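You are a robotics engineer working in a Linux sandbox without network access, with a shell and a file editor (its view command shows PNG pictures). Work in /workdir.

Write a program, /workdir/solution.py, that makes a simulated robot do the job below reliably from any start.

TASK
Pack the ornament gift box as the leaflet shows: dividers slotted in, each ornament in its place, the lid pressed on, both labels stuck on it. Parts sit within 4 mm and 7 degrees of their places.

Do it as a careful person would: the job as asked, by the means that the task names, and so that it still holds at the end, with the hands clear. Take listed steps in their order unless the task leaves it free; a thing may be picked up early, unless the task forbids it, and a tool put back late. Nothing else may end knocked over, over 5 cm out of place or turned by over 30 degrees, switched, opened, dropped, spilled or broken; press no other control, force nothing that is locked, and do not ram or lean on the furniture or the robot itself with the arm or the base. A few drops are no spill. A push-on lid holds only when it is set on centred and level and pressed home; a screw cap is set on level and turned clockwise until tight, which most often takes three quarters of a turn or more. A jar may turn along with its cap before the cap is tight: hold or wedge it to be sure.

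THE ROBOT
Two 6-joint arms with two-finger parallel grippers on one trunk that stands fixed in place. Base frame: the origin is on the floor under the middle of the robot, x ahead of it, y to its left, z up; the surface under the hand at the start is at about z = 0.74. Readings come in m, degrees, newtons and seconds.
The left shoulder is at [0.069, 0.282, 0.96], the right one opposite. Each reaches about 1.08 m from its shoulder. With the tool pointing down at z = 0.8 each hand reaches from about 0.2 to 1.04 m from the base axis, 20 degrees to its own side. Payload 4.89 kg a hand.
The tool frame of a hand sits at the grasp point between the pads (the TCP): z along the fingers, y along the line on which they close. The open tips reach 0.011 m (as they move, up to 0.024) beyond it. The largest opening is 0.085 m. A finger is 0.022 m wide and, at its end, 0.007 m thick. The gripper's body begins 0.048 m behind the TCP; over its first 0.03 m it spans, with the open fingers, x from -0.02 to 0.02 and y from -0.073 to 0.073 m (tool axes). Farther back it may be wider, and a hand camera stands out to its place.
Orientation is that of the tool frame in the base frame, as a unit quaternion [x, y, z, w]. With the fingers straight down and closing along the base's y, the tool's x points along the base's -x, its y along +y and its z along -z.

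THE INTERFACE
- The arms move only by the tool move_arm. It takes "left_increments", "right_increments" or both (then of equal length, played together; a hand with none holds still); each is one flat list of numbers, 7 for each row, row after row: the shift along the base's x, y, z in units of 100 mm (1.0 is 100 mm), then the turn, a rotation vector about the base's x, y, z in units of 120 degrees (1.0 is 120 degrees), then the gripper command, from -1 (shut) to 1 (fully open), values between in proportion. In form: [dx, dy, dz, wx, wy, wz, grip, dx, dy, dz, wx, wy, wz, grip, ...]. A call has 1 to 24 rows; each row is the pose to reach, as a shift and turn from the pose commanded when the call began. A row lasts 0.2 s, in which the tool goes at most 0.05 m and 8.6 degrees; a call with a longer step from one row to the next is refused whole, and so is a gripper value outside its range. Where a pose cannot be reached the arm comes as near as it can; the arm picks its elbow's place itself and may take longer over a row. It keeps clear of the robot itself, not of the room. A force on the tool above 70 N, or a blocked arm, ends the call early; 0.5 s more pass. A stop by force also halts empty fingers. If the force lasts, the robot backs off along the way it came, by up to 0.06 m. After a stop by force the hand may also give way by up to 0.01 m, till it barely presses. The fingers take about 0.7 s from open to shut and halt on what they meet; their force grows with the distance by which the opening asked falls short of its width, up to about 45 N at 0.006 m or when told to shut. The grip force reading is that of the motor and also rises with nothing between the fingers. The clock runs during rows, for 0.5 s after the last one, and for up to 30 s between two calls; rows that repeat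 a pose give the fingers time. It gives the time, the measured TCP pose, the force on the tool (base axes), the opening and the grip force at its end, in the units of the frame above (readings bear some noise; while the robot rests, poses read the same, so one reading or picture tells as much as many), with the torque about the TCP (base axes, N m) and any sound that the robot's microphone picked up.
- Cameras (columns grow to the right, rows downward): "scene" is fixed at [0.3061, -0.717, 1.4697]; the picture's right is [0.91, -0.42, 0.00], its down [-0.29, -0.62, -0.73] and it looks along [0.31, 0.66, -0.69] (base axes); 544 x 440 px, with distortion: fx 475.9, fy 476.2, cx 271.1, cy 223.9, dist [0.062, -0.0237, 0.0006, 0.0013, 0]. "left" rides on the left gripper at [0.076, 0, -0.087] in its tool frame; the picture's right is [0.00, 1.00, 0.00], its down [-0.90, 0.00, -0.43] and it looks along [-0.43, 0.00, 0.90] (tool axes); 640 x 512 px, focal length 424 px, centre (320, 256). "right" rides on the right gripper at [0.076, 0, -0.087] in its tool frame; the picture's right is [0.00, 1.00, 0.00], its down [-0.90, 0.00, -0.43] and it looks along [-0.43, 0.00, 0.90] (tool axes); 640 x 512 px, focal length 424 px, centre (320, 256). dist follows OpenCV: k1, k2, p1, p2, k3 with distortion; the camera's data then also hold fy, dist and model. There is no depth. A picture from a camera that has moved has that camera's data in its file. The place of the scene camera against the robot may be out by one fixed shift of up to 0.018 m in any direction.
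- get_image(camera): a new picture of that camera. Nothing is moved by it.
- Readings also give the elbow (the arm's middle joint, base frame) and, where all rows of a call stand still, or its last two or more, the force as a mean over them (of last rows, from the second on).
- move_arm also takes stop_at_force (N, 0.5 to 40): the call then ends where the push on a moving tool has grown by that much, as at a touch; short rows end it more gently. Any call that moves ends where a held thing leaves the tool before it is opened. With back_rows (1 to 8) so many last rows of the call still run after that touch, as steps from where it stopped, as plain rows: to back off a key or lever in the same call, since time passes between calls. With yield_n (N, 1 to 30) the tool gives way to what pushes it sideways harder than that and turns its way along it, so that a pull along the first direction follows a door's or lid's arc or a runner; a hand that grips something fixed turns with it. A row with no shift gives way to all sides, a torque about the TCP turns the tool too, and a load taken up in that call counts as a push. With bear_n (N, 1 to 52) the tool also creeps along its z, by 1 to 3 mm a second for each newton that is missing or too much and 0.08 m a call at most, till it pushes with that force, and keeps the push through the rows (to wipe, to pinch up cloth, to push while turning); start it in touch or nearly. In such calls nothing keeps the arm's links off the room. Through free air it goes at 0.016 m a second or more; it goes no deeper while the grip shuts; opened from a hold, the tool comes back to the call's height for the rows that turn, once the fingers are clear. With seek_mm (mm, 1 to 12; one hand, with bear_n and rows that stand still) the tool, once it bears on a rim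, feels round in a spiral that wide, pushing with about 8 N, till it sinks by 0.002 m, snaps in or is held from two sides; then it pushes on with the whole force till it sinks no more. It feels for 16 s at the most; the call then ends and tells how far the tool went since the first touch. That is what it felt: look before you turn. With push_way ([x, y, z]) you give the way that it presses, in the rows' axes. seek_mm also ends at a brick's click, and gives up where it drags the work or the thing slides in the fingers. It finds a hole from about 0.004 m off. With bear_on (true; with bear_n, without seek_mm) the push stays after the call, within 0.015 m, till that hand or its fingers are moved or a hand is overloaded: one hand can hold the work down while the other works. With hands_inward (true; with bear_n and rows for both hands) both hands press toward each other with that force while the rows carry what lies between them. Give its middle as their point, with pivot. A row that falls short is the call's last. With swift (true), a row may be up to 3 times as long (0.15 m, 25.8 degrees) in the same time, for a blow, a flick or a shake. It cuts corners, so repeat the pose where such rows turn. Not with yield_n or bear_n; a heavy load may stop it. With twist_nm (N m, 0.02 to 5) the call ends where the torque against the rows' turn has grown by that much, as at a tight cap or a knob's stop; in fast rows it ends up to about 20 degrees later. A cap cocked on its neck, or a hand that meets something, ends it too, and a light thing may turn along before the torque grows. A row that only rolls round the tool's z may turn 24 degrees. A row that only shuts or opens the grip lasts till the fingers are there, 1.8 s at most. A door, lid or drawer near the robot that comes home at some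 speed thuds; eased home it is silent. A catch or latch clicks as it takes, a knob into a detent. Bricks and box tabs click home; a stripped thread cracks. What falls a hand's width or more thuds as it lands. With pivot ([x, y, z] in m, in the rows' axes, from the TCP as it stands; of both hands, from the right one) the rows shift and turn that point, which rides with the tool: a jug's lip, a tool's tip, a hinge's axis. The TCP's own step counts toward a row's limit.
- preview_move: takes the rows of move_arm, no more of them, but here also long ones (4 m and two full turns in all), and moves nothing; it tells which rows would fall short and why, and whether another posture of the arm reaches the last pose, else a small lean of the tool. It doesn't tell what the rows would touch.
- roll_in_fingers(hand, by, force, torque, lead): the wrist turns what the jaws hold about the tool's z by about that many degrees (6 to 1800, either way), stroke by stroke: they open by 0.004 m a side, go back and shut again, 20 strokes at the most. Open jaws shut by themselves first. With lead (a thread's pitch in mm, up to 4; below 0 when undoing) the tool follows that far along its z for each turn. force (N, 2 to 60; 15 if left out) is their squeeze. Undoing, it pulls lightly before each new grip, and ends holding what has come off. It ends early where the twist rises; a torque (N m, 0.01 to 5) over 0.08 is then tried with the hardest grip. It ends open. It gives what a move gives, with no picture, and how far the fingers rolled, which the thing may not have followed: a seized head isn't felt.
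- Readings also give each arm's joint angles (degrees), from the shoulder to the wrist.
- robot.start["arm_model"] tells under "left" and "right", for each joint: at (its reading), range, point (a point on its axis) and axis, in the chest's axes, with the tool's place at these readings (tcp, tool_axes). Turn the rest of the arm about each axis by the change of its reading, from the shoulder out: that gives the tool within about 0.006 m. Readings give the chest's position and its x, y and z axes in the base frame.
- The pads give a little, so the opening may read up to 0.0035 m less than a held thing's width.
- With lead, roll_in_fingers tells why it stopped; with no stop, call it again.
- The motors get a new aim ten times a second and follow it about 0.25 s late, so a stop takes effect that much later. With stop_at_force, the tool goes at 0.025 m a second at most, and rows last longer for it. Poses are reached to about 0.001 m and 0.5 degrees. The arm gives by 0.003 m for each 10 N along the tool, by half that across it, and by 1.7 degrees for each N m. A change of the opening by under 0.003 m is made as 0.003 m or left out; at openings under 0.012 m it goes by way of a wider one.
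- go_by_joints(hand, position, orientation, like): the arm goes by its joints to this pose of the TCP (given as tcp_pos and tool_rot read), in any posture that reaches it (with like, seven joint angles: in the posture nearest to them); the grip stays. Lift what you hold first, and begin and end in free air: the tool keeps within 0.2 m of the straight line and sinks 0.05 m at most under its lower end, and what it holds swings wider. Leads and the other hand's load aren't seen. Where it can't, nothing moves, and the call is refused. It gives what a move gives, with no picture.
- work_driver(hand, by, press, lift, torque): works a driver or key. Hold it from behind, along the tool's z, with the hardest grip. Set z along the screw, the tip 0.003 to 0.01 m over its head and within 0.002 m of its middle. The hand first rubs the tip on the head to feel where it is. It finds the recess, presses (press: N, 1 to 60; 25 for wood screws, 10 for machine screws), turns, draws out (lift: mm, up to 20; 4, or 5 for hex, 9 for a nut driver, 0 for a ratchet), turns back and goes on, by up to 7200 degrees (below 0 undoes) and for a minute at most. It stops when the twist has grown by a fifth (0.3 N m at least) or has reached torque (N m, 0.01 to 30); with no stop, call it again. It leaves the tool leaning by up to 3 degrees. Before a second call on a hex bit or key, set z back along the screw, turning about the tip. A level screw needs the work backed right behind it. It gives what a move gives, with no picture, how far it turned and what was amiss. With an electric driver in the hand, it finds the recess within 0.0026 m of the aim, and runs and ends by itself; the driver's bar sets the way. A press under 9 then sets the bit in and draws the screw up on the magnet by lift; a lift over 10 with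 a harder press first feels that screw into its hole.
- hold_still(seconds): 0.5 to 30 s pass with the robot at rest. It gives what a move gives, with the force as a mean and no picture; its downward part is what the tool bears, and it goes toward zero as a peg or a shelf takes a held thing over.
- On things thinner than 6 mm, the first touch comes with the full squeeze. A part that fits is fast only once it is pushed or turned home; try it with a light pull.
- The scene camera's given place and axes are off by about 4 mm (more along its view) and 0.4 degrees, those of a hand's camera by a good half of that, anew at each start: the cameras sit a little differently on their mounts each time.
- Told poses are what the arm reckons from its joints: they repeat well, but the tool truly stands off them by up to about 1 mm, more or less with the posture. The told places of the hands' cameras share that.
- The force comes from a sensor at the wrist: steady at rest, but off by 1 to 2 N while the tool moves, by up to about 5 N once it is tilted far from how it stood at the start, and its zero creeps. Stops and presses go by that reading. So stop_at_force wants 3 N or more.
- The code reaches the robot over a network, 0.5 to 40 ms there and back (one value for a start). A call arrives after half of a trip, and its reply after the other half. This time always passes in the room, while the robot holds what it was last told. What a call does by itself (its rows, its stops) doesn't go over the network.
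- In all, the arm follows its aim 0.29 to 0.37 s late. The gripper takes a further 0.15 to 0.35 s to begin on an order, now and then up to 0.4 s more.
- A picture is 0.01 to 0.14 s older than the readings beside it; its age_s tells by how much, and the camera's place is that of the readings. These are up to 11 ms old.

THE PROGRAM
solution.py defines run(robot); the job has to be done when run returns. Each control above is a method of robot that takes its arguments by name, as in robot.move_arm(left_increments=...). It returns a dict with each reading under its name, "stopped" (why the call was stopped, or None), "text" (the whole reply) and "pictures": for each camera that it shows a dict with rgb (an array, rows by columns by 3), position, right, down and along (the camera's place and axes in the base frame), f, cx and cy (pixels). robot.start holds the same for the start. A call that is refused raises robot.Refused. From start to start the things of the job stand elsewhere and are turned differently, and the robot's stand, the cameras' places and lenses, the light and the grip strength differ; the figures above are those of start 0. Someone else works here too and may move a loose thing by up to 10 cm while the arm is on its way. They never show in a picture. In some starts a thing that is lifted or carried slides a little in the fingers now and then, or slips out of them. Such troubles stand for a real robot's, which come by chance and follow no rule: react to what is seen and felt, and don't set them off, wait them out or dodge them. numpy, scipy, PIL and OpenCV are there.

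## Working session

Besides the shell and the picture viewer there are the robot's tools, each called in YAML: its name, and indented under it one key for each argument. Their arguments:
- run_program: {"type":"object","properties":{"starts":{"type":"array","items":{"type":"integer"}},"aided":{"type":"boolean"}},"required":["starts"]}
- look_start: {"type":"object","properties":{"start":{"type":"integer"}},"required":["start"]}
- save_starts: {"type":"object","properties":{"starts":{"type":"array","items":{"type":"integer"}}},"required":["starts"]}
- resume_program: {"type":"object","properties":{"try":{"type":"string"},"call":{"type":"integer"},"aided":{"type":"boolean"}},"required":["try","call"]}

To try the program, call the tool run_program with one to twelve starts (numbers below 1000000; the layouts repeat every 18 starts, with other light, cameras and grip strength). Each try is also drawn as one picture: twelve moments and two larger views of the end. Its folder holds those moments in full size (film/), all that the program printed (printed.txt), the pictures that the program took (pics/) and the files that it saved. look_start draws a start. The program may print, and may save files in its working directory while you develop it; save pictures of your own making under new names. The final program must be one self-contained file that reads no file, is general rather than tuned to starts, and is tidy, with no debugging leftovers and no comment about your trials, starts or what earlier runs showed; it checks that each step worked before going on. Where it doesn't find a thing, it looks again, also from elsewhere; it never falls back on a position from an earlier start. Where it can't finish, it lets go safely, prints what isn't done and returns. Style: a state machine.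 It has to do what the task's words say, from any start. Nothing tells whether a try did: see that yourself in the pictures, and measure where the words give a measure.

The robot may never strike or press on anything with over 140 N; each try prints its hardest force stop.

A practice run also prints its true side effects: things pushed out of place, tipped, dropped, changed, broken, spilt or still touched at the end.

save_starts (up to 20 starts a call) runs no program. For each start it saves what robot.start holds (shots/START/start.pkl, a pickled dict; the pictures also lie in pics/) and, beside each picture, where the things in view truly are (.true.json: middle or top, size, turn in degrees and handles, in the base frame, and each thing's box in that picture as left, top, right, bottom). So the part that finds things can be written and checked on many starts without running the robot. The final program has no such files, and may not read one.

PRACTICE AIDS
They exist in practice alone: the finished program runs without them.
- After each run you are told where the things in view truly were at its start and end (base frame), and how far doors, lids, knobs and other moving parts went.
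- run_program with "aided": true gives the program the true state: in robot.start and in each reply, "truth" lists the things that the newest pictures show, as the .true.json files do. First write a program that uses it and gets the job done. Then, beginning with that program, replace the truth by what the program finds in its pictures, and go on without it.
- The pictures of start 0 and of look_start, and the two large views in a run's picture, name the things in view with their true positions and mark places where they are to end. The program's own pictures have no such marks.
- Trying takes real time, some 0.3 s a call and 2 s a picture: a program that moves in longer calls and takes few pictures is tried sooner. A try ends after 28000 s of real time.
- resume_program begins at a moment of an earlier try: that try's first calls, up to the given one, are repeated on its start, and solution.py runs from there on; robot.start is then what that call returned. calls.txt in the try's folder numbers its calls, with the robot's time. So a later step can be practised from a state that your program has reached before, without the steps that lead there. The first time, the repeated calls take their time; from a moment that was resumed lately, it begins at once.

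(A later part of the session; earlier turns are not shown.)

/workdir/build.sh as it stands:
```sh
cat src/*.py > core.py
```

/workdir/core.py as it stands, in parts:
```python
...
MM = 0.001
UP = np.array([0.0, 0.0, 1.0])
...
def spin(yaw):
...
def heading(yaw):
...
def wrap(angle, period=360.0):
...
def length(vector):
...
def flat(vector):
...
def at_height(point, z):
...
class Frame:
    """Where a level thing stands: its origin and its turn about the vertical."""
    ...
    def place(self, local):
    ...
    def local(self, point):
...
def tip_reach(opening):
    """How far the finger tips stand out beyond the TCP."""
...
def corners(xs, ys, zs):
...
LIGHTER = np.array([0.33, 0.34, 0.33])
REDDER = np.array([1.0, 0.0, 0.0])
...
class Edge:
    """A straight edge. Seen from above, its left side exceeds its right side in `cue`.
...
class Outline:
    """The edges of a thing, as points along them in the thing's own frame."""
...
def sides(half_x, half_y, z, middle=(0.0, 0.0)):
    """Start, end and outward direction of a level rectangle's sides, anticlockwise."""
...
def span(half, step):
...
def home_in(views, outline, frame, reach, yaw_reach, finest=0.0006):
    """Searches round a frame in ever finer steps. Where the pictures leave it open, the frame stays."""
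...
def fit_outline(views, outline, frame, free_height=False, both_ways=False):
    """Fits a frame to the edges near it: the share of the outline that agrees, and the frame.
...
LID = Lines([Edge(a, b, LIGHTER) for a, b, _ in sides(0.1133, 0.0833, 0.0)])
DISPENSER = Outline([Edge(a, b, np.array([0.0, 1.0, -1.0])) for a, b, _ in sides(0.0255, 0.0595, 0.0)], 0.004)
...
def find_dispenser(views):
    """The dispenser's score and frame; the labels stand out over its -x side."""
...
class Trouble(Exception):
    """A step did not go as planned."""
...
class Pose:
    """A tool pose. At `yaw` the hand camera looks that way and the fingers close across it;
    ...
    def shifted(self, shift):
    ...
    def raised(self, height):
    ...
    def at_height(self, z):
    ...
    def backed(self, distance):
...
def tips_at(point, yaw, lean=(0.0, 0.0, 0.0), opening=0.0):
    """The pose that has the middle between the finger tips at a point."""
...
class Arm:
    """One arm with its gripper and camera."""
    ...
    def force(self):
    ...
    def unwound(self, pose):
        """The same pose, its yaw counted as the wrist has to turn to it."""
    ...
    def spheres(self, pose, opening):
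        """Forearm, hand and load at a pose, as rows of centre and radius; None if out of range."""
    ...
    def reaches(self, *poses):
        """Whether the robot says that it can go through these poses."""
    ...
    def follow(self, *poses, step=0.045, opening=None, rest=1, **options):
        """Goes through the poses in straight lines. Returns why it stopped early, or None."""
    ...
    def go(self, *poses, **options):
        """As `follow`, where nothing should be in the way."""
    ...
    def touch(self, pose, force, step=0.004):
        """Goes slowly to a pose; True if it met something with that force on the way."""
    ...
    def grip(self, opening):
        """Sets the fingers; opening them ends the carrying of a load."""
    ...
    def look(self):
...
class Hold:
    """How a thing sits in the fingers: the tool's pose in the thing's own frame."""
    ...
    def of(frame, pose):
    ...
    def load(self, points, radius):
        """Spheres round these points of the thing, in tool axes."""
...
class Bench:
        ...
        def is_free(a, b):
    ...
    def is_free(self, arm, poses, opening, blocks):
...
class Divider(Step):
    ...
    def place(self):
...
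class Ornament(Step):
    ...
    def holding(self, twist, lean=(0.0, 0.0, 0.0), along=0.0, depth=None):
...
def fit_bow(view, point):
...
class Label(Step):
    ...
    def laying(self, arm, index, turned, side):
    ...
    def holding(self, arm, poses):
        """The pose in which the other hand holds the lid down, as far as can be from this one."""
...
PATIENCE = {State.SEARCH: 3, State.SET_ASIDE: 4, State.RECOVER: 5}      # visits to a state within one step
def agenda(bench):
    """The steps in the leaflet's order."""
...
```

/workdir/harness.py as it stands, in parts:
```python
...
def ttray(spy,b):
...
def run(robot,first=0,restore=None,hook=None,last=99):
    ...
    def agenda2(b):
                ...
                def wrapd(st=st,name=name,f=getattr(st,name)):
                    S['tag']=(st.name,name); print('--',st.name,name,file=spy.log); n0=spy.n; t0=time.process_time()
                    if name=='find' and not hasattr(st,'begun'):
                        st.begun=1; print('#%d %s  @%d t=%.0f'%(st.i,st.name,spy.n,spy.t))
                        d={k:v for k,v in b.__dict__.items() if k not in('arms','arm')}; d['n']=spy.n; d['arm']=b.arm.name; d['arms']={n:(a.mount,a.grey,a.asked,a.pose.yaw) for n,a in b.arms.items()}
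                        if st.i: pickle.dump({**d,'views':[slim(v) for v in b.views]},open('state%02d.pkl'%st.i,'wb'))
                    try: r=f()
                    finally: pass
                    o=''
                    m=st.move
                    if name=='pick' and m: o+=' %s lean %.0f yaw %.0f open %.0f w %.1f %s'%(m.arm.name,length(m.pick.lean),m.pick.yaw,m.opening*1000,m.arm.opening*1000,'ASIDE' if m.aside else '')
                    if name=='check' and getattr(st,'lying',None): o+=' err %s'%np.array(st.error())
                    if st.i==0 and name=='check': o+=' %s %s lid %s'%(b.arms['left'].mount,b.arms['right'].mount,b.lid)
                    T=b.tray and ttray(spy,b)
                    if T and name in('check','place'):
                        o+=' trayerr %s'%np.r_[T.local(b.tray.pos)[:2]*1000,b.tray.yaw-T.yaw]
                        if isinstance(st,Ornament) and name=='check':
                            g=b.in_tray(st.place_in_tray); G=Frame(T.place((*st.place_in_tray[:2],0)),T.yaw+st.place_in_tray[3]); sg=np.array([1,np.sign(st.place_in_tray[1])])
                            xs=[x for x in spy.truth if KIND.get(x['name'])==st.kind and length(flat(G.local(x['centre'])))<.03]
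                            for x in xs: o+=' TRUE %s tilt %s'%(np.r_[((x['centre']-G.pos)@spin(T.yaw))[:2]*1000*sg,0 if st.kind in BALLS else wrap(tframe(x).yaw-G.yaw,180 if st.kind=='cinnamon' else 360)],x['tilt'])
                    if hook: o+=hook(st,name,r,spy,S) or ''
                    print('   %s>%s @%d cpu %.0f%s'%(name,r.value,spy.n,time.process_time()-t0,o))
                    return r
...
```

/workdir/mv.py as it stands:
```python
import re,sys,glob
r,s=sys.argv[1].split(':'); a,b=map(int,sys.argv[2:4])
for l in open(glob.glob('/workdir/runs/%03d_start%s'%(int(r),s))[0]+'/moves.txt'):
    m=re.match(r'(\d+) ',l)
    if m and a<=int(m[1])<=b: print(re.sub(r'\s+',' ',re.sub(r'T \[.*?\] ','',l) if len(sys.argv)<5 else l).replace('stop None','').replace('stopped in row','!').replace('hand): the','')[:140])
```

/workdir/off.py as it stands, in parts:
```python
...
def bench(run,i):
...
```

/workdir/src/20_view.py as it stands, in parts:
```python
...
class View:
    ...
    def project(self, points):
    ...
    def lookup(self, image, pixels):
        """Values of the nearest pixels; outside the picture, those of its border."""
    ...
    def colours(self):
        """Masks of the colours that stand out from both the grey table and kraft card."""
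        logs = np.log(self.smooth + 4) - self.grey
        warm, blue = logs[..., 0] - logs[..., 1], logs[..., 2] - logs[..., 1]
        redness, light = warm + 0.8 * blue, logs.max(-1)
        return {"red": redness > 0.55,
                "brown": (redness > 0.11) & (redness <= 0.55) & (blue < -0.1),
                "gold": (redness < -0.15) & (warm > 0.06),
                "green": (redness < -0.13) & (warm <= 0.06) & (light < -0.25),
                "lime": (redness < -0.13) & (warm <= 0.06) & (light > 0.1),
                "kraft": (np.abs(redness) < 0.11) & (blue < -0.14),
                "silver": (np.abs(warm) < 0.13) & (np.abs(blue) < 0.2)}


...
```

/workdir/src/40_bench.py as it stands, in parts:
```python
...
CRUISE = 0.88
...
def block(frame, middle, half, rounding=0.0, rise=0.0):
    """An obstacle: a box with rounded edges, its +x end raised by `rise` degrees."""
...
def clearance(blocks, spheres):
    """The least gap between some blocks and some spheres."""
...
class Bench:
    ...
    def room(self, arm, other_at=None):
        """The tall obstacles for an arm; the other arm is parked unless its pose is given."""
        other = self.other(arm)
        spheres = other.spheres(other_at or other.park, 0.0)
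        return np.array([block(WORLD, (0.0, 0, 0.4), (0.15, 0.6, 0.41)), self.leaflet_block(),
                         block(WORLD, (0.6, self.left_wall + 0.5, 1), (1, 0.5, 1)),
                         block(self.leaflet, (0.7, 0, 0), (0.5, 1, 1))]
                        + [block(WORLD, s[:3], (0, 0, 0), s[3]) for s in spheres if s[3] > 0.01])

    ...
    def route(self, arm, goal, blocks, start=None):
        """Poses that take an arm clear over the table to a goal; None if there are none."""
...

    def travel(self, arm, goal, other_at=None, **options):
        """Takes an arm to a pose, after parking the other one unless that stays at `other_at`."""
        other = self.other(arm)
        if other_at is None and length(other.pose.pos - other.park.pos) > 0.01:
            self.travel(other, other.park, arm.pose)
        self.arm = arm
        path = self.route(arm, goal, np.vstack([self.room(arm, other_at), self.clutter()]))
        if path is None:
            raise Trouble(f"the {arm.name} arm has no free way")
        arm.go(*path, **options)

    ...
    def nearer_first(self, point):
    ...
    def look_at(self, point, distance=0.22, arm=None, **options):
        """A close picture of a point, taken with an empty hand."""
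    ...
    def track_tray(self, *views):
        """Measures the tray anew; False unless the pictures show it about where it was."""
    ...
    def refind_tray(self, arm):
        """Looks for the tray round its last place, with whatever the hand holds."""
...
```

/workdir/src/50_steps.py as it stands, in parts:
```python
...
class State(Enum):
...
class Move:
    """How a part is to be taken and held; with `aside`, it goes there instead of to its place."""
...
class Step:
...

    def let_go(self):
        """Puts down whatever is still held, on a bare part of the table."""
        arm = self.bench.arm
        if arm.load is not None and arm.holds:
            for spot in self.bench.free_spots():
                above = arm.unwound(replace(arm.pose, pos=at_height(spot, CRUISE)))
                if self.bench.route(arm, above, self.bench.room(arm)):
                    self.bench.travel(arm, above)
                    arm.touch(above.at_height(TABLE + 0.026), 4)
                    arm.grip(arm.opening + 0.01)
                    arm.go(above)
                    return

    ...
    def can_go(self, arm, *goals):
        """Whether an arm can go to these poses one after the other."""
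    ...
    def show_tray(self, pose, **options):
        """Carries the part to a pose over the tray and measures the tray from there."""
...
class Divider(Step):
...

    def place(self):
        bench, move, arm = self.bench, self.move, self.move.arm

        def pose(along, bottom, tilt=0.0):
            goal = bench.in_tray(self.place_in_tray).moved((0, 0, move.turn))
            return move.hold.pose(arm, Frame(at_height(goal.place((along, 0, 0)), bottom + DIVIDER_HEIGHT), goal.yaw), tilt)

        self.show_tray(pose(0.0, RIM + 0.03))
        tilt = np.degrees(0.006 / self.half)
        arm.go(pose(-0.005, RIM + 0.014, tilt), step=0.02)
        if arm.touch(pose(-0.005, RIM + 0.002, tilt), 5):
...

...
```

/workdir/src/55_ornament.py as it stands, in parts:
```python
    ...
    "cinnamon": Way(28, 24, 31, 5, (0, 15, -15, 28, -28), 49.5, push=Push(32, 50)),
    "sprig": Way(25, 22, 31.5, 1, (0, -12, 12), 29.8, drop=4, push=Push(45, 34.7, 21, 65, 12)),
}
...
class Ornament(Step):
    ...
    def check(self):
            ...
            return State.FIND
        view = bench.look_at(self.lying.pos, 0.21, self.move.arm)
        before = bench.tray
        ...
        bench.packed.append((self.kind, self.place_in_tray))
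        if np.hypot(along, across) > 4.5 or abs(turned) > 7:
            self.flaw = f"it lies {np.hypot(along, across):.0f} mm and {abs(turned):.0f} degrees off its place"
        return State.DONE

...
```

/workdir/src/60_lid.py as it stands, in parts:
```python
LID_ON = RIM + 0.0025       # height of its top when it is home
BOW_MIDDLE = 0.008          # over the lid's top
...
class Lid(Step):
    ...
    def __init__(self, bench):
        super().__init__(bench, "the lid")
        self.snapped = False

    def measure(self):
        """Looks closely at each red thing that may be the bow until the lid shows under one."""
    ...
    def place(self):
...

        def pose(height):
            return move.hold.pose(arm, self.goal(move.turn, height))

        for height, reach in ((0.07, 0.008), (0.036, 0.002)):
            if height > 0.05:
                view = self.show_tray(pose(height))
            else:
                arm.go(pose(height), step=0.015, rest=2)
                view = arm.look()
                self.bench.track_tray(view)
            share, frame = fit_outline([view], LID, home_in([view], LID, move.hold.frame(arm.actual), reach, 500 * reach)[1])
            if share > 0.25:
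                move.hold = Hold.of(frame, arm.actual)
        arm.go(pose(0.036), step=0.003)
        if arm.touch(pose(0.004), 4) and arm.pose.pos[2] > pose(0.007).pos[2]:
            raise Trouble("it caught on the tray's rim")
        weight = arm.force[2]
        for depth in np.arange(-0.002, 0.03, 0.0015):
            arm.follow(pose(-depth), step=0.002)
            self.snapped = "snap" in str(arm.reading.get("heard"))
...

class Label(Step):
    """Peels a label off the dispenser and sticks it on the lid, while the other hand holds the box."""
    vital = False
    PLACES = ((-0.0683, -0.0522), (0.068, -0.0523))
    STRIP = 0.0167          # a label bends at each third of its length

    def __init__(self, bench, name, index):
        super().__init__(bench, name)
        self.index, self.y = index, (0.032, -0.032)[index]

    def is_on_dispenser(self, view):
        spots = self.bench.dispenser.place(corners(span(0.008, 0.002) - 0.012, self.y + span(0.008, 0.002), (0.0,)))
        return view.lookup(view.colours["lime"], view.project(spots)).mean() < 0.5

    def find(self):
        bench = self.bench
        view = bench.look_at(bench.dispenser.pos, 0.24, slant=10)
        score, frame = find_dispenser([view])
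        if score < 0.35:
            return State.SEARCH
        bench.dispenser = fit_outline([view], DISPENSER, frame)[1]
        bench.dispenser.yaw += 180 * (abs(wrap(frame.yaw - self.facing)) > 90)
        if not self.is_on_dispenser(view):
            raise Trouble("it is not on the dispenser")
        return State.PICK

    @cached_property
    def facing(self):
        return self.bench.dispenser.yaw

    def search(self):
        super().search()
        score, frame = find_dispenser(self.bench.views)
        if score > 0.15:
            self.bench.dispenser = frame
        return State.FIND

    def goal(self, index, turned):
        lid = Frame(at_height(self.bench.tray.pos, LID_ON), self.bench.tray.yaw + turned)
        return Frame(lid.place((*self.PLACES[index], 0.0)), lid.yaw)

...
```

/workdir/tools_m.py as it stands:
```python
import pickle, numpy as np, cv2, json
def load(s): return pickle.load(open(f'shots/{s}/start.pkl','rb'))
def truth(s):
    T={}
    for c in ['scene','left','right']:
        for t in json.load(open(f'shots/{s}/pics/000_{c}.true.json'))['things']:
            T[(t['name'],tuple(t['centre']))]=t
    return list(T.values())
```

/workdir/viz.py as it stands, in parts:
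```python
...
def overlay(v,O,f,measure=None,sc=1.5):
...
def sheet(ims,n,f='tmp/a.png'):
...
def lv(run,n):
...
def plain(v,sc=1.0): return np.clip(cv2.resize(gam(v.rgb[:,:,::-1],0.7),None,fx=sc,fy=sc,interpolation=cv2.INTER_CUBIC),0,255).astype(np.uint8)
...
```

View /workdir/tmp/a.png

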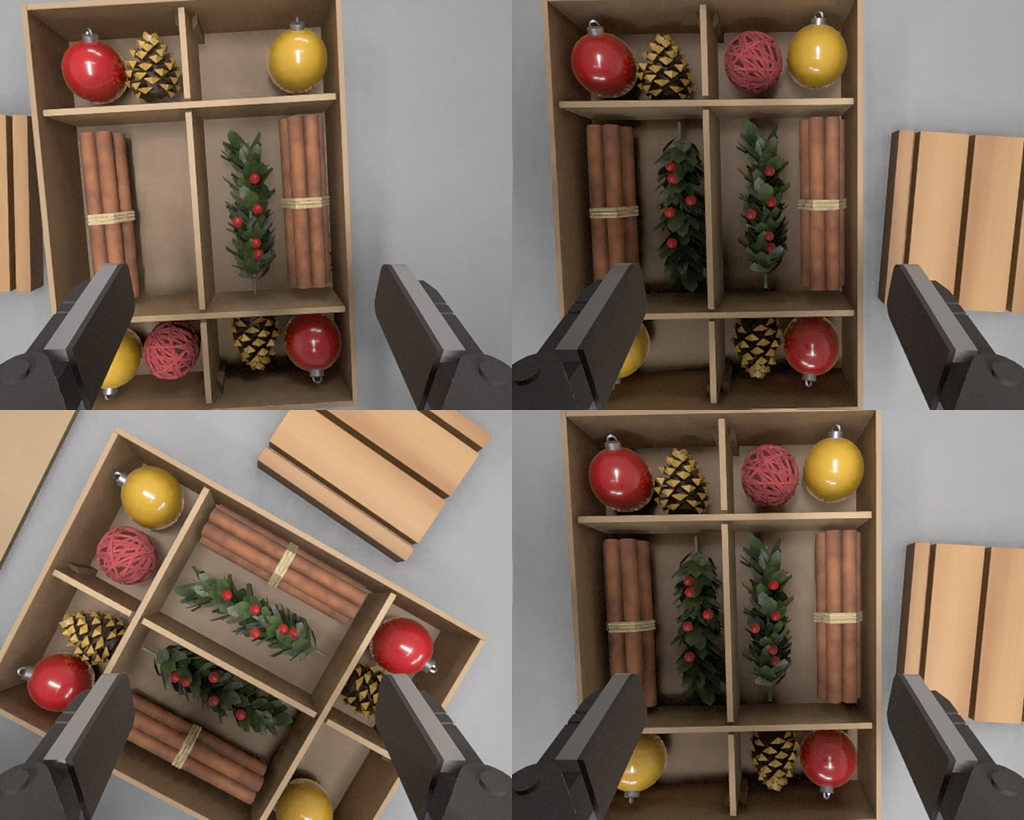

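```bash
cd /workdir && python3 - <<'E'
from off import *
import os
np.set_printoptions(precision=1)
for R in sorted(glob.glob('runs/04[34]_start*')):
  for f in sorted(os.listdir(R)):
    if not f.startswith('v0') and not f.startswith('v1'): continue
    d=pickle.load(open(R+'/'+f,'rb'))
    if d['tag']!=('the lid','place'): continue
    v=lv(R,int(f[1:5])); p=v.pose
    e=Frame(p.pos-UP*(tip_reach(.036)+.0025),p.yaw)
    sh,g=fit_bow(v,e.pos+BOW_MIDDLE*UP)
    s2,l=fit_outline([v], LID, home_in([v], LID, Frame(e.pos,p.yaw+90), .004, 2)[1])
    T=ttray(v)
    print(R[5:],f[1:5],'bow %.2f'%sh,e.local(g.pos)*1000,'lid %.2f'%s2,e.local(l.pos)[:2]*1000,'%.1f'%(l.yaw-p.yaw-90),'tray true',T and e.local(T.pos)[:2]*1000,T and '%.1f'%wrap(T.yaw-p.yaw,90), 'est',e.local(v.tray.pos)[:2]*1000)
E
python3 - <<'E'
import sys; sys.path.insert(0,'/workdir')
import os; os.chdir('/workdir')
from off import *
b=bench('runs/044_start6',18); print(b.label_turn,b.tray,b.dispenser,b.lid)
st=agenda(b)[18]
for lean, arm, turned, side in itertools.product((45,30), b.arms.values(), (0,180), (90, -90)):
    D=b.dispenser
    pick = arm.unwound(tips_at(D.place((-0.0328, st.y, 0.0005)), D.yaw + side, lean * heading(D.yaw)))
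    room, poses = b.room(arm), st.laying(arm, 1, turned, side)
    print(lean,arm.name,turned,side,'pick',[b.is_free(arm,[p],.046,room) for p in (pick,pick.backed(.03))],'lay',[b.is_free(arm,[p],.046,room) for p in poses], b.is_free(arm,poses,.046,room) and bool(st.holding(arm,poses)))
E
```

```text
043_start7 0896 bow 0.90 [-2.3  0.4  8. ] lid 0.35 [-0.7  1.1] -0.6 tray true [ 0.2 -0.7] -0.8 est [ 0.6 -0.4]
043_start7 0898 bow 1.00 [-1.2  0.3  8. ] lid 0.41 [-1.1  1.1] -0.6 tray true [0.4 0.1] -1.3 est [-0.6 -0. ]
044_start6 0532 bow 1.00 [ 1.  -0.2  8. ] lid 0.45 [ 0.7 -0.2] 0.7 tray true [-0.9 -0.8] 0.4 est [-1.1 -1.1]
044_start6 0534 bow 1.00 [ 1.4 -0.4  8. ] lid 0.53 [ 0.9 -0.2] 0.6 tray true [-0.8 -3.9] 1.2 est [-0.1 -5.2]
044_start6 0539 bow 1.00 [ 1.1 -0.4  8. ] lid 0.51 [ 0.6 -0.3] 0.6 tray true [ 0.5 -3.2] 1.2 est [ 1.3 -4.5]
044_start6 0541 bow 1.00 [ 0.8 -0.5  8. ] lid 0.44 [0.1 0.2] 0.6 tray true [ 0.4 -3.1] 1.2 est [ 1.  -4.6]
044_start6 0546 bow 1.00 [ 1.4 -0.   8. ] lid 0.37 [2.7 0.4] 0.7 tray true [ 0.2 -3.3] 0.8 est [ 0.7 -4.8]
044_start6 0548 bow 1.00 [ 1.6 -0.3  8. ] lid 0.29 [2.7 0.4] 0.6 tray true [ 2.5 -2.8] 0.8 est [ 3.2 -4.3]
044_start6 0553 bow 1.00 [ 0.6 -0.2  8. ] lid 0.32 [ 0.4 -2. ] 0.6 tray true [ 2.3 -3.7] 1.3 est [ 3.1 -5.2]
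044_start6 0555 bow 1.00 [1.5 0.  8. ] lid 0.44 [2.4 1.6] 0.7 tray true [0.5 1.8] 1.3 est [1.  0.3]
044_start6 0560 bow 1.00 [1.5 0.1 8. ] lid 0.35 [ 2.6 -0.8] -0.1 tray true [3.6 2.4] 0.3 est [2.3 0.8]
044_start6 0562 bow 1.00 [ 1.4 -0.   8. ] lid 0.33 [2.5 0.5] -0.1 tray true [1.6 0.6] 0.3 est [ 2.4 -1. ]
044_start7 0587 bow 1.00 [0.2 0.1 8. ] lid 0.38 [ 0.1 -0.6] -0.4 tray true [-0.3 -0.7] 0.5 est [ 0.5 -0.3]
044_start7 0589 bow 1.00 [0.3 0.1 8. ] lid 0.32 [0.5 0.6] -0.5 tray true [1.5 0.6] 0.0 est [0.8 0.6]
0 Frame(pos=array([ 0.63 , -0.04 ,  0.784]), yaw=np.float64(169.942172728702)) Frame(pos=array([ 0.664, -0.258,  0.78 ]), yaw=np.float64(26.802438029406083)) Frame(pos=array([ 0.63 , -0.04 ,  0.786]), yaw=np.float64(169.942172728702))
45 left 0 90 pick [True, True] lay [True, True, True] True
45 left 0 -90 pick [True, True] lay [True, True, True] True
45 left 180 90 pick [True, True] lay [True, True, True] False
45 left 180 -90 pick [True, True] lay [True, True, True] False
45 right 0 90 pick [True, True] lay [True, True, True] False
45 right 0 -90 pick [True, True] lay [True, True, True] False
45 right 180 90 pick [True, True] lay [True, True, True] True
45 right 180 -90 pick [True, True] lay [True, True, True] True
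30 left 0 90 pick [True, True] lay [True, True, True] True
30 left 0 -90 pick [True, True] lay [True, True, True] True
30 left 180 90 pick [True, True] lay [True, True, True] False
30 left 180 -90 pick [True, True] lay [True, True, True] False
30 right 0 90 pick [True, True] lay [True, True, True] False
30 right 0 -90 pick [True, True] lay [True, True, True] False
30 right 180 90 pick [True, True] lay [True, True, True] True
30 right 180 -90 pick [True, True] lay [True, True, True] True
```

```bash
cd /workdir && cat > ed.py <<'E'
def sub(f,a,b,n=1):
    f='/workdir/src/'+f if '/' not in f and f[0].isdigit() else f
    s=open(f).read(); assert s.count(a)>=1,(f,a[:60]); open(f,'w').write(s.replace(a,b,n))
def cut(f,a,b,new):
    f='/workdir/src/'+f if '/' not in f and f[0].isdigit() else f
    s=open(f).read(); i=s.index(a); j=s.index(b,i) if b else len(s); open(f,'w').write(s[:i]+new+s[j:])
E
python3 - <<'E'
from ed import *
sub('55_ornament.py','29.8, drop=4,','29.6, drop=7.5,')
sub('55_ornament.py','bench.look_at(self.lying.pos, 0.21, self.move.arm)','bench.look_at(self.lying.pos + 0.3 * flat(bench.tray.pos - self.lying.pos), 0.25, self.move.arm)')
cut('60_lid.py','''        def pose(height):
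            return move.hold.pose(arm, self.goal(move.turn, height))
''','''        weight = arm.force[2]''','''        def pose(height):
            return move.hold.pose(arm, self.goal(move.turn, height))

        self.see_in_hand(self.show_tray(pose(0.07)))
        arm.go(pose(0.036), step=0.015, rest=2)
        view = arm.look()
        self.bench.track_tray(view)
        self.see_in_hand(view)
        self.attempts += 1
        if self.attempts > 1:
            self.hook_corner(pose(0.026))
        else:
            arm.go(pose(0.036), step=0.003)
        if arm.touch(arm.pose.at_height(pose(0.004).pos[2]), 4) and arm.pose.pos[2] > pose(0.007).pos[2]:
            raise Trouble("it caught on the tray's rim")
''')
sub('60_lid.py','''    def place(self):
        move, arm = self.move, self.move.arm

        def pose(height):''','''    def see_in_hand(self, view):
        """Measures how it sits in the fingers: its place by the bow, its turn by its outline."""
        move = self.move
        frame = move.hold.frame(move.arm.actual)
        share, bow = fit_bow(view, frame.pos + BOW_MIDDLE * UP)
        if share > 0.7:
            frame = Frame(at_height(bow.pos, frame.pos[2]), frame.yaw)
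        share, lined = fit_outline([view], LID, home_in([view], LID, frame, 0.001, 2.0)[1])
        move.hold = Hold.of(Frame(frame.pos, lined.yaw if share > 0.25 else frame.yaw), move.arm.actual)

    def hook_corner(self, level):
        """Dips one corner over the tray's, draws it up against the walls and levels off."""
        arm, tray = self.move.arm, self.bench.tray
        corner = (-1) ** self.attempts * np.array([1.0, 1.0, 0.0])
        outward, dip = spin(tray.yaw) @ corner, spin(tray.yaw) @ (corner * (0.9, 1.2, 0.0))
        tipped = replace(level, lean=np.subtract(level.lean, 1.5 * dip)).raised(0.006)
        arm.go(tipped.shifted(0.004 * outward + 0.008 * UP), step=0.003)
        if arm.touch(tipped.shifted(0.004 * outward), 4):
            raise Trouble("it caught on the tray's rim")
        arm.go(tipped.shifted(-0.0015 * outward), step=0.0005)
        if arm.touch(level.shifted(-0.0015 * outward), 5):
            raise Trouble("it caught on the tray's rim")

    def place(self):
        move, arm = self.move, self.move.arm

        def pose(height):''')
sub('60_lid.py','''        self.snapped = False
''','''        self.snapped = False
        self.attempts = 0
''')
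sub('60_lid.py','''        for depth in np.arange(-0.002, 0.03, 0.0015):
            arm.follow(pose(-depth), step=0.002)''','''        for depth in np.arange(-0.002, 0.03, 0.0015):
            arm.follow(arm.pose.at_height(pose(-depth).pos[2]), step=0.002)''')
cut('60_lid.py','class Label(Step):',None,'''class Label(Step):
    """Peels a label off the dispenser and sticks it on the lid, while the other hand holds the box."""
    vital = False
    PLACES = ((-0.0683, -0.0522), (0.068, -0.0523))     # on the lid
    ROWS = (0.032, -0.032)                              # on the dispenser
    WIDTHS = (0.030, 0.025)
    STRIP = 0.0167          # a label bends at each third of its length

    def __init__(self, bench, name, index):
        super().__init__(bench, name)
        self.index = index
        self.outline = Outline([Edge(a, b, LIGHTER) for a, b, _ in sides(0.025, self.WIDTHS[index] / 2, 0.0)], 0.003)
        self.carried = False

    def is_on_dispenser(self, view):
        spots = corners(span(0.008, 0.002) - 0.012, self.ROWS[self.index] + span(0.008, 0.002), (0.0,))
        bare = view.colours["lime"] | view.colours["olive"]
        return view.lookup(bare, view.project(self.bench.dispenser.place(spots))).mean() < 0.5

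    def keep_facing(self, frame):
        """The dispenser's new frame, the same way round as before."""
        return Frame(frame.pos, frame.yaw + 180 * (abs(wrap(frame.yaw - self.bench.dispenser.yaw)) > 90))

    def find(self):
        bench = self.bench
        view = bench.look_at(bench.dispenser.pos, 0.24, slant=10)
        score, frame = find_dispenser([view])
        if score < 0.35:
            return State.SEARCH
        bench.dispenser = self.keep_facing(fit_outline([view], DISPENSER, frame)[1])
        if not self.is_on_dispenser(view):
            raise Trouble("it is neither on the dispenser nor in its place")
        return State.PICK

    def search(self):
        super().search()
        score, frame = find_dispenser(self.bench.views)
        if score > 0.15:
            self.bench.dispenser = self.keep_facing(frame)
        return State.FIND

    def goal(self, index, turned):
        lid = Frame(at_height(self.bench.tray.pos, LID_ON), self.bench.tray.yaw + turned)
        return Frame(lid.place((*self.PLACES[index], 0.0)), lid.yaw)

    def over_lid(self, arm, goal, side, height, lean=0.0):
        return arm.unwound(tips_at(goal.place((-self.STRIP / 2, 0, height)), goal.yaw + side, lean * heading(goal.yaw)))

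    def laying(self, arm, index, turned, side):
        goal = self.goal(index, turned)
        return [self.over_lid(arm, goal, side, *step) for step in ((0.06, 25), (0.015, 25), (0.0, 0))]

    def holding(self, arm, poses):
        """The pose in which the other hand holds the lid down, as far as can be from this one."""
        bench, other = self.bench, self.bench.other(arm)
        blocks = np.vstack([bench.room(other, pose) for pose in poses] + [block(bench.lid, (0, 0, 0), (0, 0, 0), 0.026)])
        choices = []
        for x, y, way, yaw in itertools.product((-0.09, 0.0, 0.09), (-0.062, 0.062), range(0, 360, 45), (-90, 90, 180)):
            pose = other.unwound(tips_at(at_height(bench.tray.place((x, y, 0)), LID_ON), way + yaw, 32 * heading(way)))
            gap = min(clearance(blocks, other.spheres(p, 0.0)) for p in (pose, pose.raised(0.04)))
            choices.append((-gap, len(choices), pose))
        return next((pose for gap, _, pose in sorted(choices) if gap < -0.012), None)

    def moves(self, index, turned):
        """The ways in which a label can be taken and laid."""
        bench, dispenser = self.bench, self.bench.dispenser
        for lean, arm, side in itertools.product((45, 38, 30), bench.nearer_first(dispenser.pos), (90, -90)):
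            pick = arm.unwound(tips_at(dispenser.place((-0.0328, self.ROWS[index], 0.0005)), dispenser.yaw + side,
                                       lean * heading(dispenser.yaw)))
            poses = self.laying(arm, index, turned, side)
            if (bench.is_free(arm, [pick, pick.backed(0.03), pick.raised(0.05)] + poses, 0.046, bench.room(arm))
                    and self.holding(arm, poses) and self.can_go(arm, pick.backed(0.03), poses[0])):
                yield Move(arm, pick, 0.0365 * np.cos(np.radians(lean)), Hold(Pose(np.zeros(3), side)), turn=turned)

    def plan(self):
        bench = self.bench
        for turned in (0, 180) if bench.label_turn is None else (bench.label_turn,):
            if self.index == 1 or any(self.moves(1, turned)):
                for move in self.moves(self.index, turned):
                    bench.make_way(move.arm)
                    way = bench.route(move.arm, move.pick.backed(0.03), bench.room(move.arm))
                    if way and move.arm.reaches(*way, move.pick):
                        return move
        raise Trouble("no arm can take it")

    def pick(self):
        bench = self.bench
        self.move = move = self.plan()
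        arm, bench.label_turn = move.arm, move.turn
        bench.travel(arm, move.pick.backed(0.03), opening=move.opening, rest=2)
        view = arm.look()
        share, frame = fit_outline([view], DISPENSER, bench.dispenser)
        if share < 0.3 or length(frame.pos - bench.dispenser.pos) > 0.002:
            return State.FIND
        if arm.touch(move.pick, 5):
            raise Trouble("the fingers met something on the way to it")
        arm.grip(0.0)
        arm.go(move.pick.raised(0.05), step=0.005)
        if self.is_on_dispenser(arm.look()):
            raise Trouble("it did not come off the dispenser")
        self.carried = True
        return State.PLACE

    def place(self):
        bench, move, arm = self.bench, self.move, self.move.arm
        other, side = bench.other(arm), move.hold.tool.yaw
        poses = self.laying(arm, self.index, move.turn, side)
        bench.travel(arm, poses[0], rest=2)
        if not bench.track_tray(arm.look()):
            bench.refind_tray(arm)
            bench.travel(arm, self.laying(arm, self.index, move.turn, side)[0], rest=2)
        holding = self.holding(arm, self.laying(arm, self.index, move.turn, side))
        if holding is None:
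            raise Trouble("the other hand cannot hold the box")
        bench.travel(other, holding.raised(0.02), arm.pose, opening=0.0, rest=3)
        if not other.touch(holding.raised(-0.01), 5):
            raise Trouble("the other hand did not meet the lid")
        other.follow(other.pose.raised(-0.005), step=0.002)
        bench.arm = arm
        bench.track_tray(arm.look())
        goal = self.goal(self.index, move.turn)
        arm.go(self.over_lid(arm, goal, side, 0.04, 25), rest=0)
        arm.go(self.over_lid(arm, goal, side, 0.015, 25), self.over_lid(arm, goal, side, 0.004), step=0.003)
        arm.touch(self.over_lid(arm, goal, side, -0.008), 8, step=0.002)
        self.carried = False
        arm.follow(self.over_lid(arm, goal, side, 0.002), step=0.003)
        for opening in (0.008, 0.014, 0.02, 0.028, 0.036, 0.046):
            arm.grip(opening)
        arm.go(arm.pose.raised(0.02), step=0.003)
        for opening in (0.027, 0.0):
            pressing = arm.unwound(tips_at(goal.pos, goal.yaw + side, opening=opening))
            arm.go(pressing.raised(0.012), opening=opening, rest=4)
            arm.touch(pressing.raised(-0.008), 10, step=0.002)
            arm.go(pressing.raised(0.012), step=0.003, rest=0)
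        arm.go(arm.pose.at_height(CRUISE))
        other.go(holding.raised(0.03), step=0.004)
        return State.CHECK

    def check(self):
        bench = self.bench
        if bench.label_turn is None:
            return State.FIND
        goal = self.goal(self.index, bench.label_turn)
        for slant in (0, 25, 45):
            view = bench.look_at((goal.pos + at_height(bench.tray.pos, LID_ON)) / 2, 0.25, slant=slant)
            bench.track_tray(view)
            goal = self.goal(self.index, bench.label_turn)
            share, frame = fit_outline([view], self.outline, home_in([view], self.outline, goal, 0.015, 12.0)[1])
            if share > 0.6:
                self.judge(length(frame.pos - goal.pos) / MM, wrap(frame.yaw - goal.yaw))
                self.seen = (share, goal.local(frame.pos) / MM, wrap(frame.yaw - goal.yaw))
                return State.DONE
        return State.FIND

    def recover(self):
        for arm in (self.bench.arm, self.bench.other(self.bench.arm)):
            if arm.pose.pos[2] < CRUISE - 0.03:
                arm.follow(arm.pose.raised(0.03), step=0.006)
        return State.PLACE if self.carried else State.CHECK
''')
sub('55_ornament.py','''        if np.hypot(along, across) > 4.5 or abs(turned) > 7:
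            self.flaw = f"it lies {np.hypot(along, across):.0f} mm and {abs(turned):.0f} degrees off its place"
''','''        self.judge(np.hypot(along, across), turned)
''')
sub('50_steps.py','''    def let_go(self):''','''    def judge(self, distance, angle):
        """Notes it if the part is too far from its place, in millimetres or degrees."""
        if distance > 4 or abs(angle) > 7:
            self.flaw = f"it seems to be {distance:.0f} mm and {abs(angle):.0f} degrees off its place"

    def let_go(self):''')
sub('20_view.py','''                "kraft":''','''                "olive": (redness < -0.13) & (light <= 0.1),
                "kraft":''')
sub('40_bench.py','''        other = self.other(arm)
        if other_at is None and length(other.pose.pos - other.park.pos) > 0.01:
            self.travel(other, other.park, arm.pose)
        self.arm = arm
''','''        if other_at is None:
            self.make_way(arm)
        self.arm = arm
''')
sub('40_bench.py','''    def travel(self, arm''','''    def make_way(self, arm):
        """Parks the other arm."""
        other = self.other(arm)
        if length(other.pose.pos - other.park.pos) > 0.01:
            self.travel(other, other.park, arm.pose)

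    def travel(self, arm''')
sub('harness.py',"                    T=b.tray and","                    if name=='check' and hasattr(st,'seen'): o+=' seen %.2f %s %.1f'%st.seen\n                    T=b.tray and")
E
sh sol.sh "first=16,restore='/workdir/runs/044_start6/state16.pkl'"; python3 - <<'E'
from off import *
b=bench('runs/044_start6',17); S=agenda(b)
for n in (577,580,584,589):
    v=lv('runs/044_start6',n); print(n,S[17].is_on_dispenser(v),S[18].is_on_dispenser(v))
E
```

```text
577 True True
580 True True
584 False True
589 False True
```

resume_program:
  try: "044_start6"
  call: 520
  aided: true

```text
start 6: the program ran to its end; ended at 1438 s after 225 calls; force stops 4, the hardest at 70 N; side effects: none; picture: runs/049_start6/film.png
truly, at the start (base frame, m): large kraft tray middle [0.63, -0.041, 0.762], turned -10.0 degrees; long divider middle [0.838, -0.016, 0.764], turned -90.0 degrees; short divider middle [0.872, -0.016, 0.764], turned -90.0 degrees; short divider middle [0.906, -0.016, 0.764], turned -90.0 degrees; red bauble middle [0.571, 0.378, 0.76], turned 68.0 degrees; red bauble middle [0.657, 0.098, 0.76], turned 83.0 degrees; gold bauble middle [0.706, 0.23, 0.764], turned -105.0 degrees; gold bauble middle [0.502, 0.184, 0.76], turned -94.0 degrees; red yarn ball middle [0.761, 0.09, 0.756], turned -51.0 degrees; red yarn ball middle [0.559, 0.272, 0.756], turned -1.0 degrees; gilded pine cone middle [0.773, 0.32, 0.759], turned 180.0 degrees; gilded pine cone middle [0.773, 0.2, 0.759], turned 0.0 degrees; berry sprig middle [0.858, 0.456, 0.754], turned -62.0 degrees; cinnamon bundle middle [0.842, 0.33, 0.756], turned -92.0 degrees; berry sprig middle [0.828, 0.198, 0.758], turned 0.0 degrees; cinnamon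 bundle middle [0.993, 0.295, 0.752], turned 132.0 degrees
truly, at the end (base frame, m): large kraft tray middle [0.629, -0.041, 0.762], turned -10.0 degrees; long divider middle [0.629, -0.041, 0.762], turned 170.0 degrees; short divider middle [0.686, -0.051, 0.762], turned -100.0 degrees; red bauble middle [0.533, -0.087, 0.763], turned 67.0 degrees; gold bauble middle [0.451, 0.002, 0.756], turned -9.0 degrees; gold bauble middle [0.554, 0.032, 0.763], turned -85.0 degrees; red yarn ball middle [0.704, -0.117, 0.76], turned -5.0 degrees; gilded pine cone middle [0.543, -0.053, 0.76], turned -99.0 degrees; berry sprig middle [0.444, 0.137, 0.755], turned 134.0 degrees; cinnamon bundle middle [0.618, -0.098, 0.756], turned -10.0 degrees; berry sprig middle [0.625, -0.064, 0.758], turned -100.0 degrees; plain caution label middle [0.655, -0.297, 0.78], turned 26.0 degrees; clear rosette lid middle [0.629, -0.041, 0.781], turned -10.0 degrees
Not done: the price label (it is neither on the dispenser nor in its place); the caution label (it did not come off the dispenser)
calls 745 pics 67 t 1438.4
```

```bash
cd /workdir; python3 lg.py 049 | cut -c1-1500; ls runs/049_start6 | grep v0 | head -20 | tr '\n' ' '
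```

```text
===== 049_start6

#16 lid  @520: pk @531 right yaw -1 open 60 w 38.9; heard 542 snap; ok @547 TRAY[-1.8 -0.7 -0.5];
#17 price label  @547: pk @556 right lean 45 yaw 117 open 26 w 0.4; check>find @590; **it is neither on the dispenser nor in its place; check>find @598; **it is neither on the dispenser nor in its place; check>find @606; **it is neither on the dispenser nor in its place; check>find @614; **it is neither on the dispenser nor in its place; check>find @622; **it is neither on the dispenser nor in its place; check>find @630; **it is neither on the dispenser nor in its place;
#18 caution label  @632: **it did not come off the dispenser; check>find @651; **it did not come off the dispenser; check>find @671; **it did not come off the dispenser; check>find @691; **it did not come off the dispenser; check>find @711; **it did not come off the dispenser; check>find @731; **it did not come off the dispenser;Not done: the price label (it is neither on the dispenser nor in its place); the caution label (it did not come off the dispenser);calls 745 pics 67 t 1438.4;
v0523.pkl v0525.pkl v0533.pkl v0535.pkl v0547.pkl v0549.pkl v0552.pkl v0556.pkl v0559.pkl v0564.pkl v0586.pkl v0588.pkl v0590.pkl v0592.pkl v0594.pkl v0596.pkl v0598.pkl v0600.pkl v0602.pkl v0604.pkl 
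```

```bash
cd /workdir && python3 mv.py 049:6 550 590 | cut -c1-130; python3 mv.py 049:6 632 646 | cut -c1-130; python3 - <<'E'
from viz import *
import os
R='runs/049_start6'
ns=[int(f[1:5]) for f in sorted(os.listdir(R)) if f.startswith('v0')]
print([n for n in ns if 630<n<652])
sheet([plain(lv(R,n),0.75) for n in [586,590]+[n for n in ns if 635<n<648][:2]],2)
E
```

```text
551 r t1095 [ 585.4 -261.4 818.6] F [0.2 0.3 0.3] w 26.3 rows 12  
553 r t1097 [ 604.6 -252.1 797.7] F [0.3 0.5 0.2] w 26.3 rows 8 stop 5 
554 r t1099 [ 604.5 -252.1 797.8] F [0. 0.7 0.4] w 0.4 rows 2  
555 r t1102 [ 604.4 -251.9 848.2] F [ 0.8 0.7 -0.6] w 0.4 rows 12  
557 r t1107 [691.5 -71.4 880.2] F [ 1.2 -0.1 -0.5] w 0.4 rows 22  
558 r t1110 [723.9 -2.9 868.6] F [1.1 0.2 0.2] w 0.4 rows 11  
560 l t1116 [542.5 45.4 827.7] F [ 0.8 -1.2 2.3] w 0.0 rows 22  
561 l t1118 [542.2 45.6 827.4] F [ 0.5 -1.1 2.2] w 0.0 rows 3  
562 l t1120 [542.4 46. 807.9] F [ 0.9 -1.7 4. ] w 0.0 rows 8 stop 5 ! 8 (left  force on the tool changed 
563 l t1121 [542.2 45.6 807. ] F [-1. -0.9 11.8] w 0.0 rows 4  
565 r t1122 [723.6 -2.9 848.5] F [1.9 0.3 0.1] w 0.4 rows 1  
566 r t1126 [713.5 -0.5 815.4] F [-0.5 0.5 1.9] w 0.4 rows 15  
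567 r t1128 [713.6 -0.2 810.4] F [0.9 0.4 0.6] w 0.4 rows 7 stop 8 ! 7 (right  force on the tool changed 
568 r t1129 [713.4 -1.5 812.4] F [-0.9 0.8 -0.5] w 0.4 rows 2  
569 r t1131 [714.4 -1.9 812.5] F [1.2 0.9 0.5] w 7.9 rows 2  
570 r t1133 [714.3 -1.9 812.6] F [1.1 0.6 0.1] w 14.0 rows 2  
571 r t1134 [714.3 -1.9 812.6] F [1. 0.4 0.1] w 20.2 rows 2  
572 r t1135 [714.3 -2. 812.6] F [0.9 0.7 0. ] w 28.1 rows 2  
573 r t1137 [714.2 -2. 812.7] F [1.1 0.8 0.3] w 36.0 rows 2  
574 r t1138 [714.2 -2. 812.7] F [0.7 0.5 0.1] w 46.1 rows 2  
575 r t1140 [714.5 -1.6 832.4] F [ 0.9 0.6 -0.7] w 46.1 rows 8  
576 r t1142 [706.5 0.1 821.9] F [1.2 0.6 0.1] w 27.4 rows 5  
577 r t1145 [706.1 0.1 810.3] F [ 0.6 -0.2 1.8] w 27.4 rows 11 stop 10 ! 11 (right  force on the tool change 
578 r t1146 [706.2 -0.1 821.2] F [ 0.9 0.1 -0.1] w 27.4 rows 4  
579 r t1149 [706.2 -0.1 821.2] F [ 1.2 0.5 -0.5] w 0.0 rows 5  
580 r t1152 [706.1 -0.1 810.3] F [1.3 0.6 1.3] w 0.0 rows 11 stop 10 ! 11 (right  force on the tool change 
581 r t1153 [705.5 -0.2 821.8] F [0.9 0. 0. ] w 0.0 rows 5  
582 r t1155 [705.6 0.3 879.9] F [ 1.2 0.3 -0.8] w 0.0 rows 3  
583 l t1157 [542.4 45.4 842.1] F [ 0.3 -0.7 1.3] w 0.0 rows 10  
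584 l t1162 [ 400.1 349.8 1085.2] F [ 0.6 -0.5 -0.3] w 0.0 rows 22  
585 r t1166 [668.5 -42.4 926.8] F [ 1.5 -0.1 -0.9] w 85.3 rows 8  
587 r t1168 [665.9 10.2 924.7] F [ 1. -0.1 -0.5] w 85.3 rows 7  
589 r t1170 [662.1 67.1 898.5] F [0.6 1. 1. ] w 85.3 rows 8  
633 r t1230 [ 662.6 -253.2 911.9] F [ 0.9 0.5 -0.7] w 85.3 rows 5  
635 r t1234 [ 399.5 -459.5 1079.6] F [1.4 0.5 0.1] w 85.3 rows 14  
639 l t1241 [ 619.3 -315.7 828.2] F [ 0.5 -0.3 1.6] w 28.8 rows 22  
641 l t1243 [ 635.6 -307.1 804.7] F [ 0.1 -0.9 1.2] w 28.8 rows 8 stop 5 
642 l t1245 [ 635.6 -307.1 804.6] F [-0.1 -0.9 1.7] w 0.0 rows 2  
643 l t1248 [ 635.7 -307.3 854.8] F [ 0. -0.8 0.6] w 0.0 rows 12  
645 l t1250 [ 635.7 -307.2 884.5] F [ 0.3 -0.8 0.4] w 0.0 rows 7  
646 l t1254 [593. 11.7 931.6] F [ 0.2 -1.7 0.9] w 85.0 rows 12  
[632, 634, 640, 644, 647, 649, 651]
```

View /workdir/tmp/a.png

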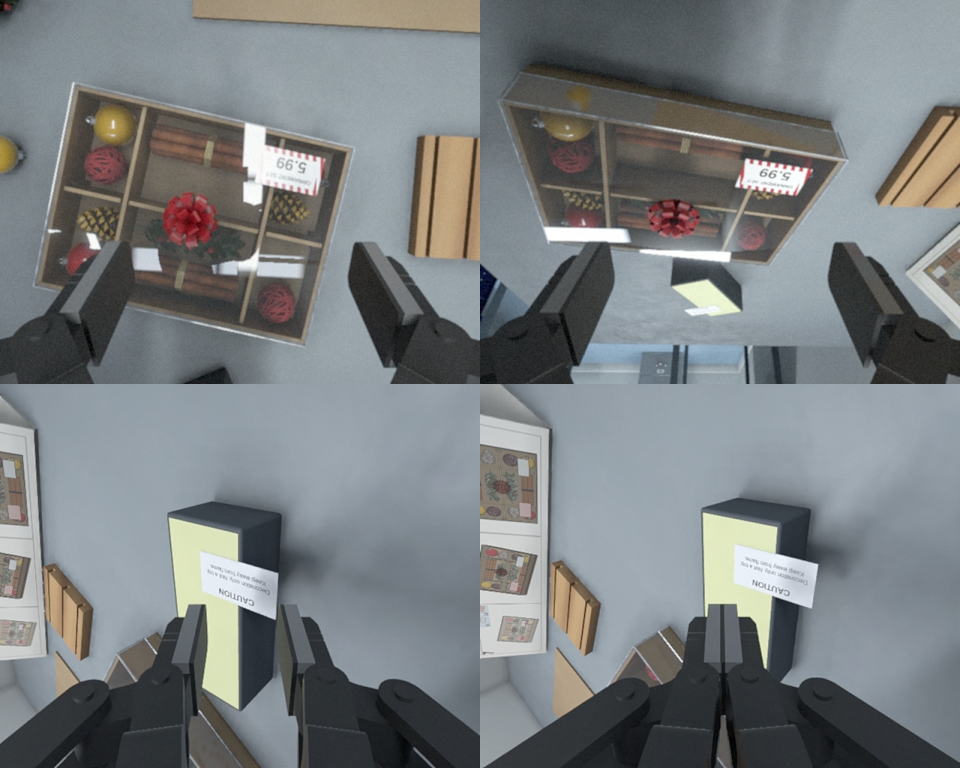

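```bash
cd /workdir && python3 - <<'E'
from ed import *
sub('60_lid.py','Outline([Edge(a, b, LIGHTER) for a, b, _ in sides(0.025, self.WIDTHS','Outline([Edge(a, b, REDDER) for a, b, _ in sides(0.025, self.WIDTHS')
E
sh build.sh; python3 - <<'E'
from off import *
b=bench('runs/049_start6',18); S=agenda(b); st=S[17]; ims=[]
for n in (586,588,590):
    v=lv('runs/049_start6',n); ok=b.track_tray(v); g=st.goal(0,b.label_turn)
    sh,f=fit_outline([v],st.outline,home_in([v],st.outline,g,.015,12)[1]); print(n,ok,sh,g.local(f.pos)*1000,f.yaw-g.yaw)
    p=(v.project(g.pos)*3).astype(int); ims.append(overlay(v,st.outline,f,sc=3)[p[1]-130:p[1]+130,p[0]-170:p[0]+170])
sheet(ims,3)
E
cat > solution.py <<'E'
import sys; sys.path.insert(0,'/workdir')
import harness, core
from core import *
sq=Arm.grip
def grip(a,o):
    if o==0: a.look()
    sq(a,o)
    if o==0: a.look()
def run(robot):
    Arm.grip=grip; core.PATIENCE[State.RECOVER]=0
    try: harness.run(robot,first=18,restore='/workdir/runs/049_start6/state18.pkl')
    finally: Arm.grip=sq
E
```

```text
586 True 0.3269230769230769 [ 0.295 -2.114  0.   ] -0.04524221319411481
588 True 0.4423076923076923 [ 0.631 -0.024  0.   ] 1.0961682562738986
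590 True 0.36538461538461536 [ 0.956 -2.123  0.   ] -0.18292801421358718
```

View /workdir/tmp/a.png

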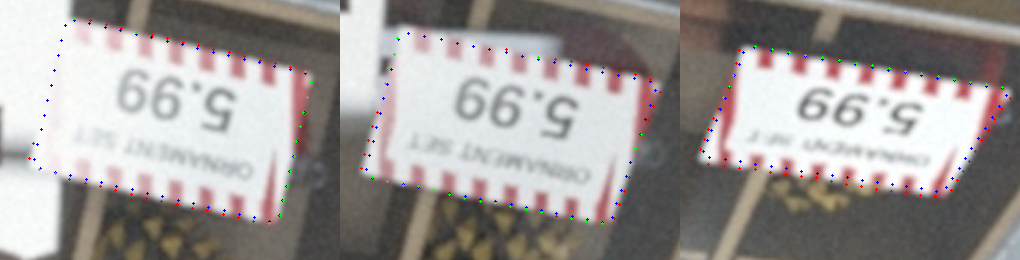

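resume_program:
  try: "049_start6"
  call: 632
  aided: true

```text
start 6: the program ran to its end; ended at 1327 s after 51 calls; force stops 0; side effects: none; picture: runs/050_start6/film.png
truly, at the start (base frame, m): large kraft tray middle [0.63, -0.041, 0.762], turned -10.0 degrees; long divider middle [0.838, -0.016, 0.764], turned -90.0 degrees; short divider middle [0.872, -0.016, 0.764], turned -90.0 degrees; short divider middle [0.906, -0.016, 0.764], turned -90.0 degrees; red bauble middle [0.571, 0.378, 0.76], turned 68.0 degrees; red bauble middle [0.657, 0.098, 0.76], turned 83.0 degrees; gold bauble middle [0.706, 0.23, 0.764], turned -105.0 degrees; gold bauble middle [0.502, 0.184, 0.76], turned -94.0 degrees; red yarn ball middle [0.761, 0.09, 0.756], turned -51.0 degrees; red yarn ball middle [0.559, 0.272, 0.756], turned -1.0 degrees; gilded pine cone middle [0.773, 0.32, 0.759], turned 180.0 degrees; gilded pine cone middle [0.773, 0.2, 0.759], turned 0.0 degrees; berry sprig middle [0.858, 0.456, 0.754], turned -62.0 degrees; cinnamon bundle middle [0.842, 0.33, 0.756], turned -92.0 degrees; berry sprig middle [0.828, 0.198, 0.758], turned 0.0 degrees; cinnamon bundle middle [0.993, 0.295, 0.752], turned 132.0 degrees
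truly, at the end (base frame, m): large kraft tray middle [0.631, -0.042, 0.762], turned -10.0 degrees; long divider middle [0.631, -0.042, 0.762], turned 170.0 degrees; short divider middle [0.574, -0.032, 0.762], turned -100.0 degrees; short divider middle [0.687, -0.051, 0.762], turned -100.0 degrees; red bauble middle [0.725, -0.003, 0.763], turned -113.0 degrees; red bauble middle [0.535, -0.087, 0.763], turned 67.0 degrees; gold bauble middle [0.451, 0.002, 0.756], turned -9.0 degrees; gold bauble middle [0.555, 0.032, 0.763], turned -86.0 degrees; red yarn ball middle [0.55, -0.003, 0.76], turned -38.0 degrees; red yarn ball middle [0.705, -0.118, 0.76], turned -5.0 degrees; gilded pine cone middle [0.712, -0.033, 0.76], turned 79.0 degrees; gilded pine cone middle [0.544, -0.054, 0.76], turned -99.0 degrees; berry sprig middle [0.444, 0.137, 0.755], turned 134.0 degrees; cinnamon bundle middle [0.619, -0.098, 0.756], turned -10.0 degrees; berry sprig middle [0.627, -0.064, 0.758], turned -100.0 degrees; cinnamon bundle middle [0.64, 0.014, 0.756], turned 170.0 degrees
Not done: the caution label (it is neither on the dispenser nor in its place)
calls 683 pics 11 t 1327.1
```

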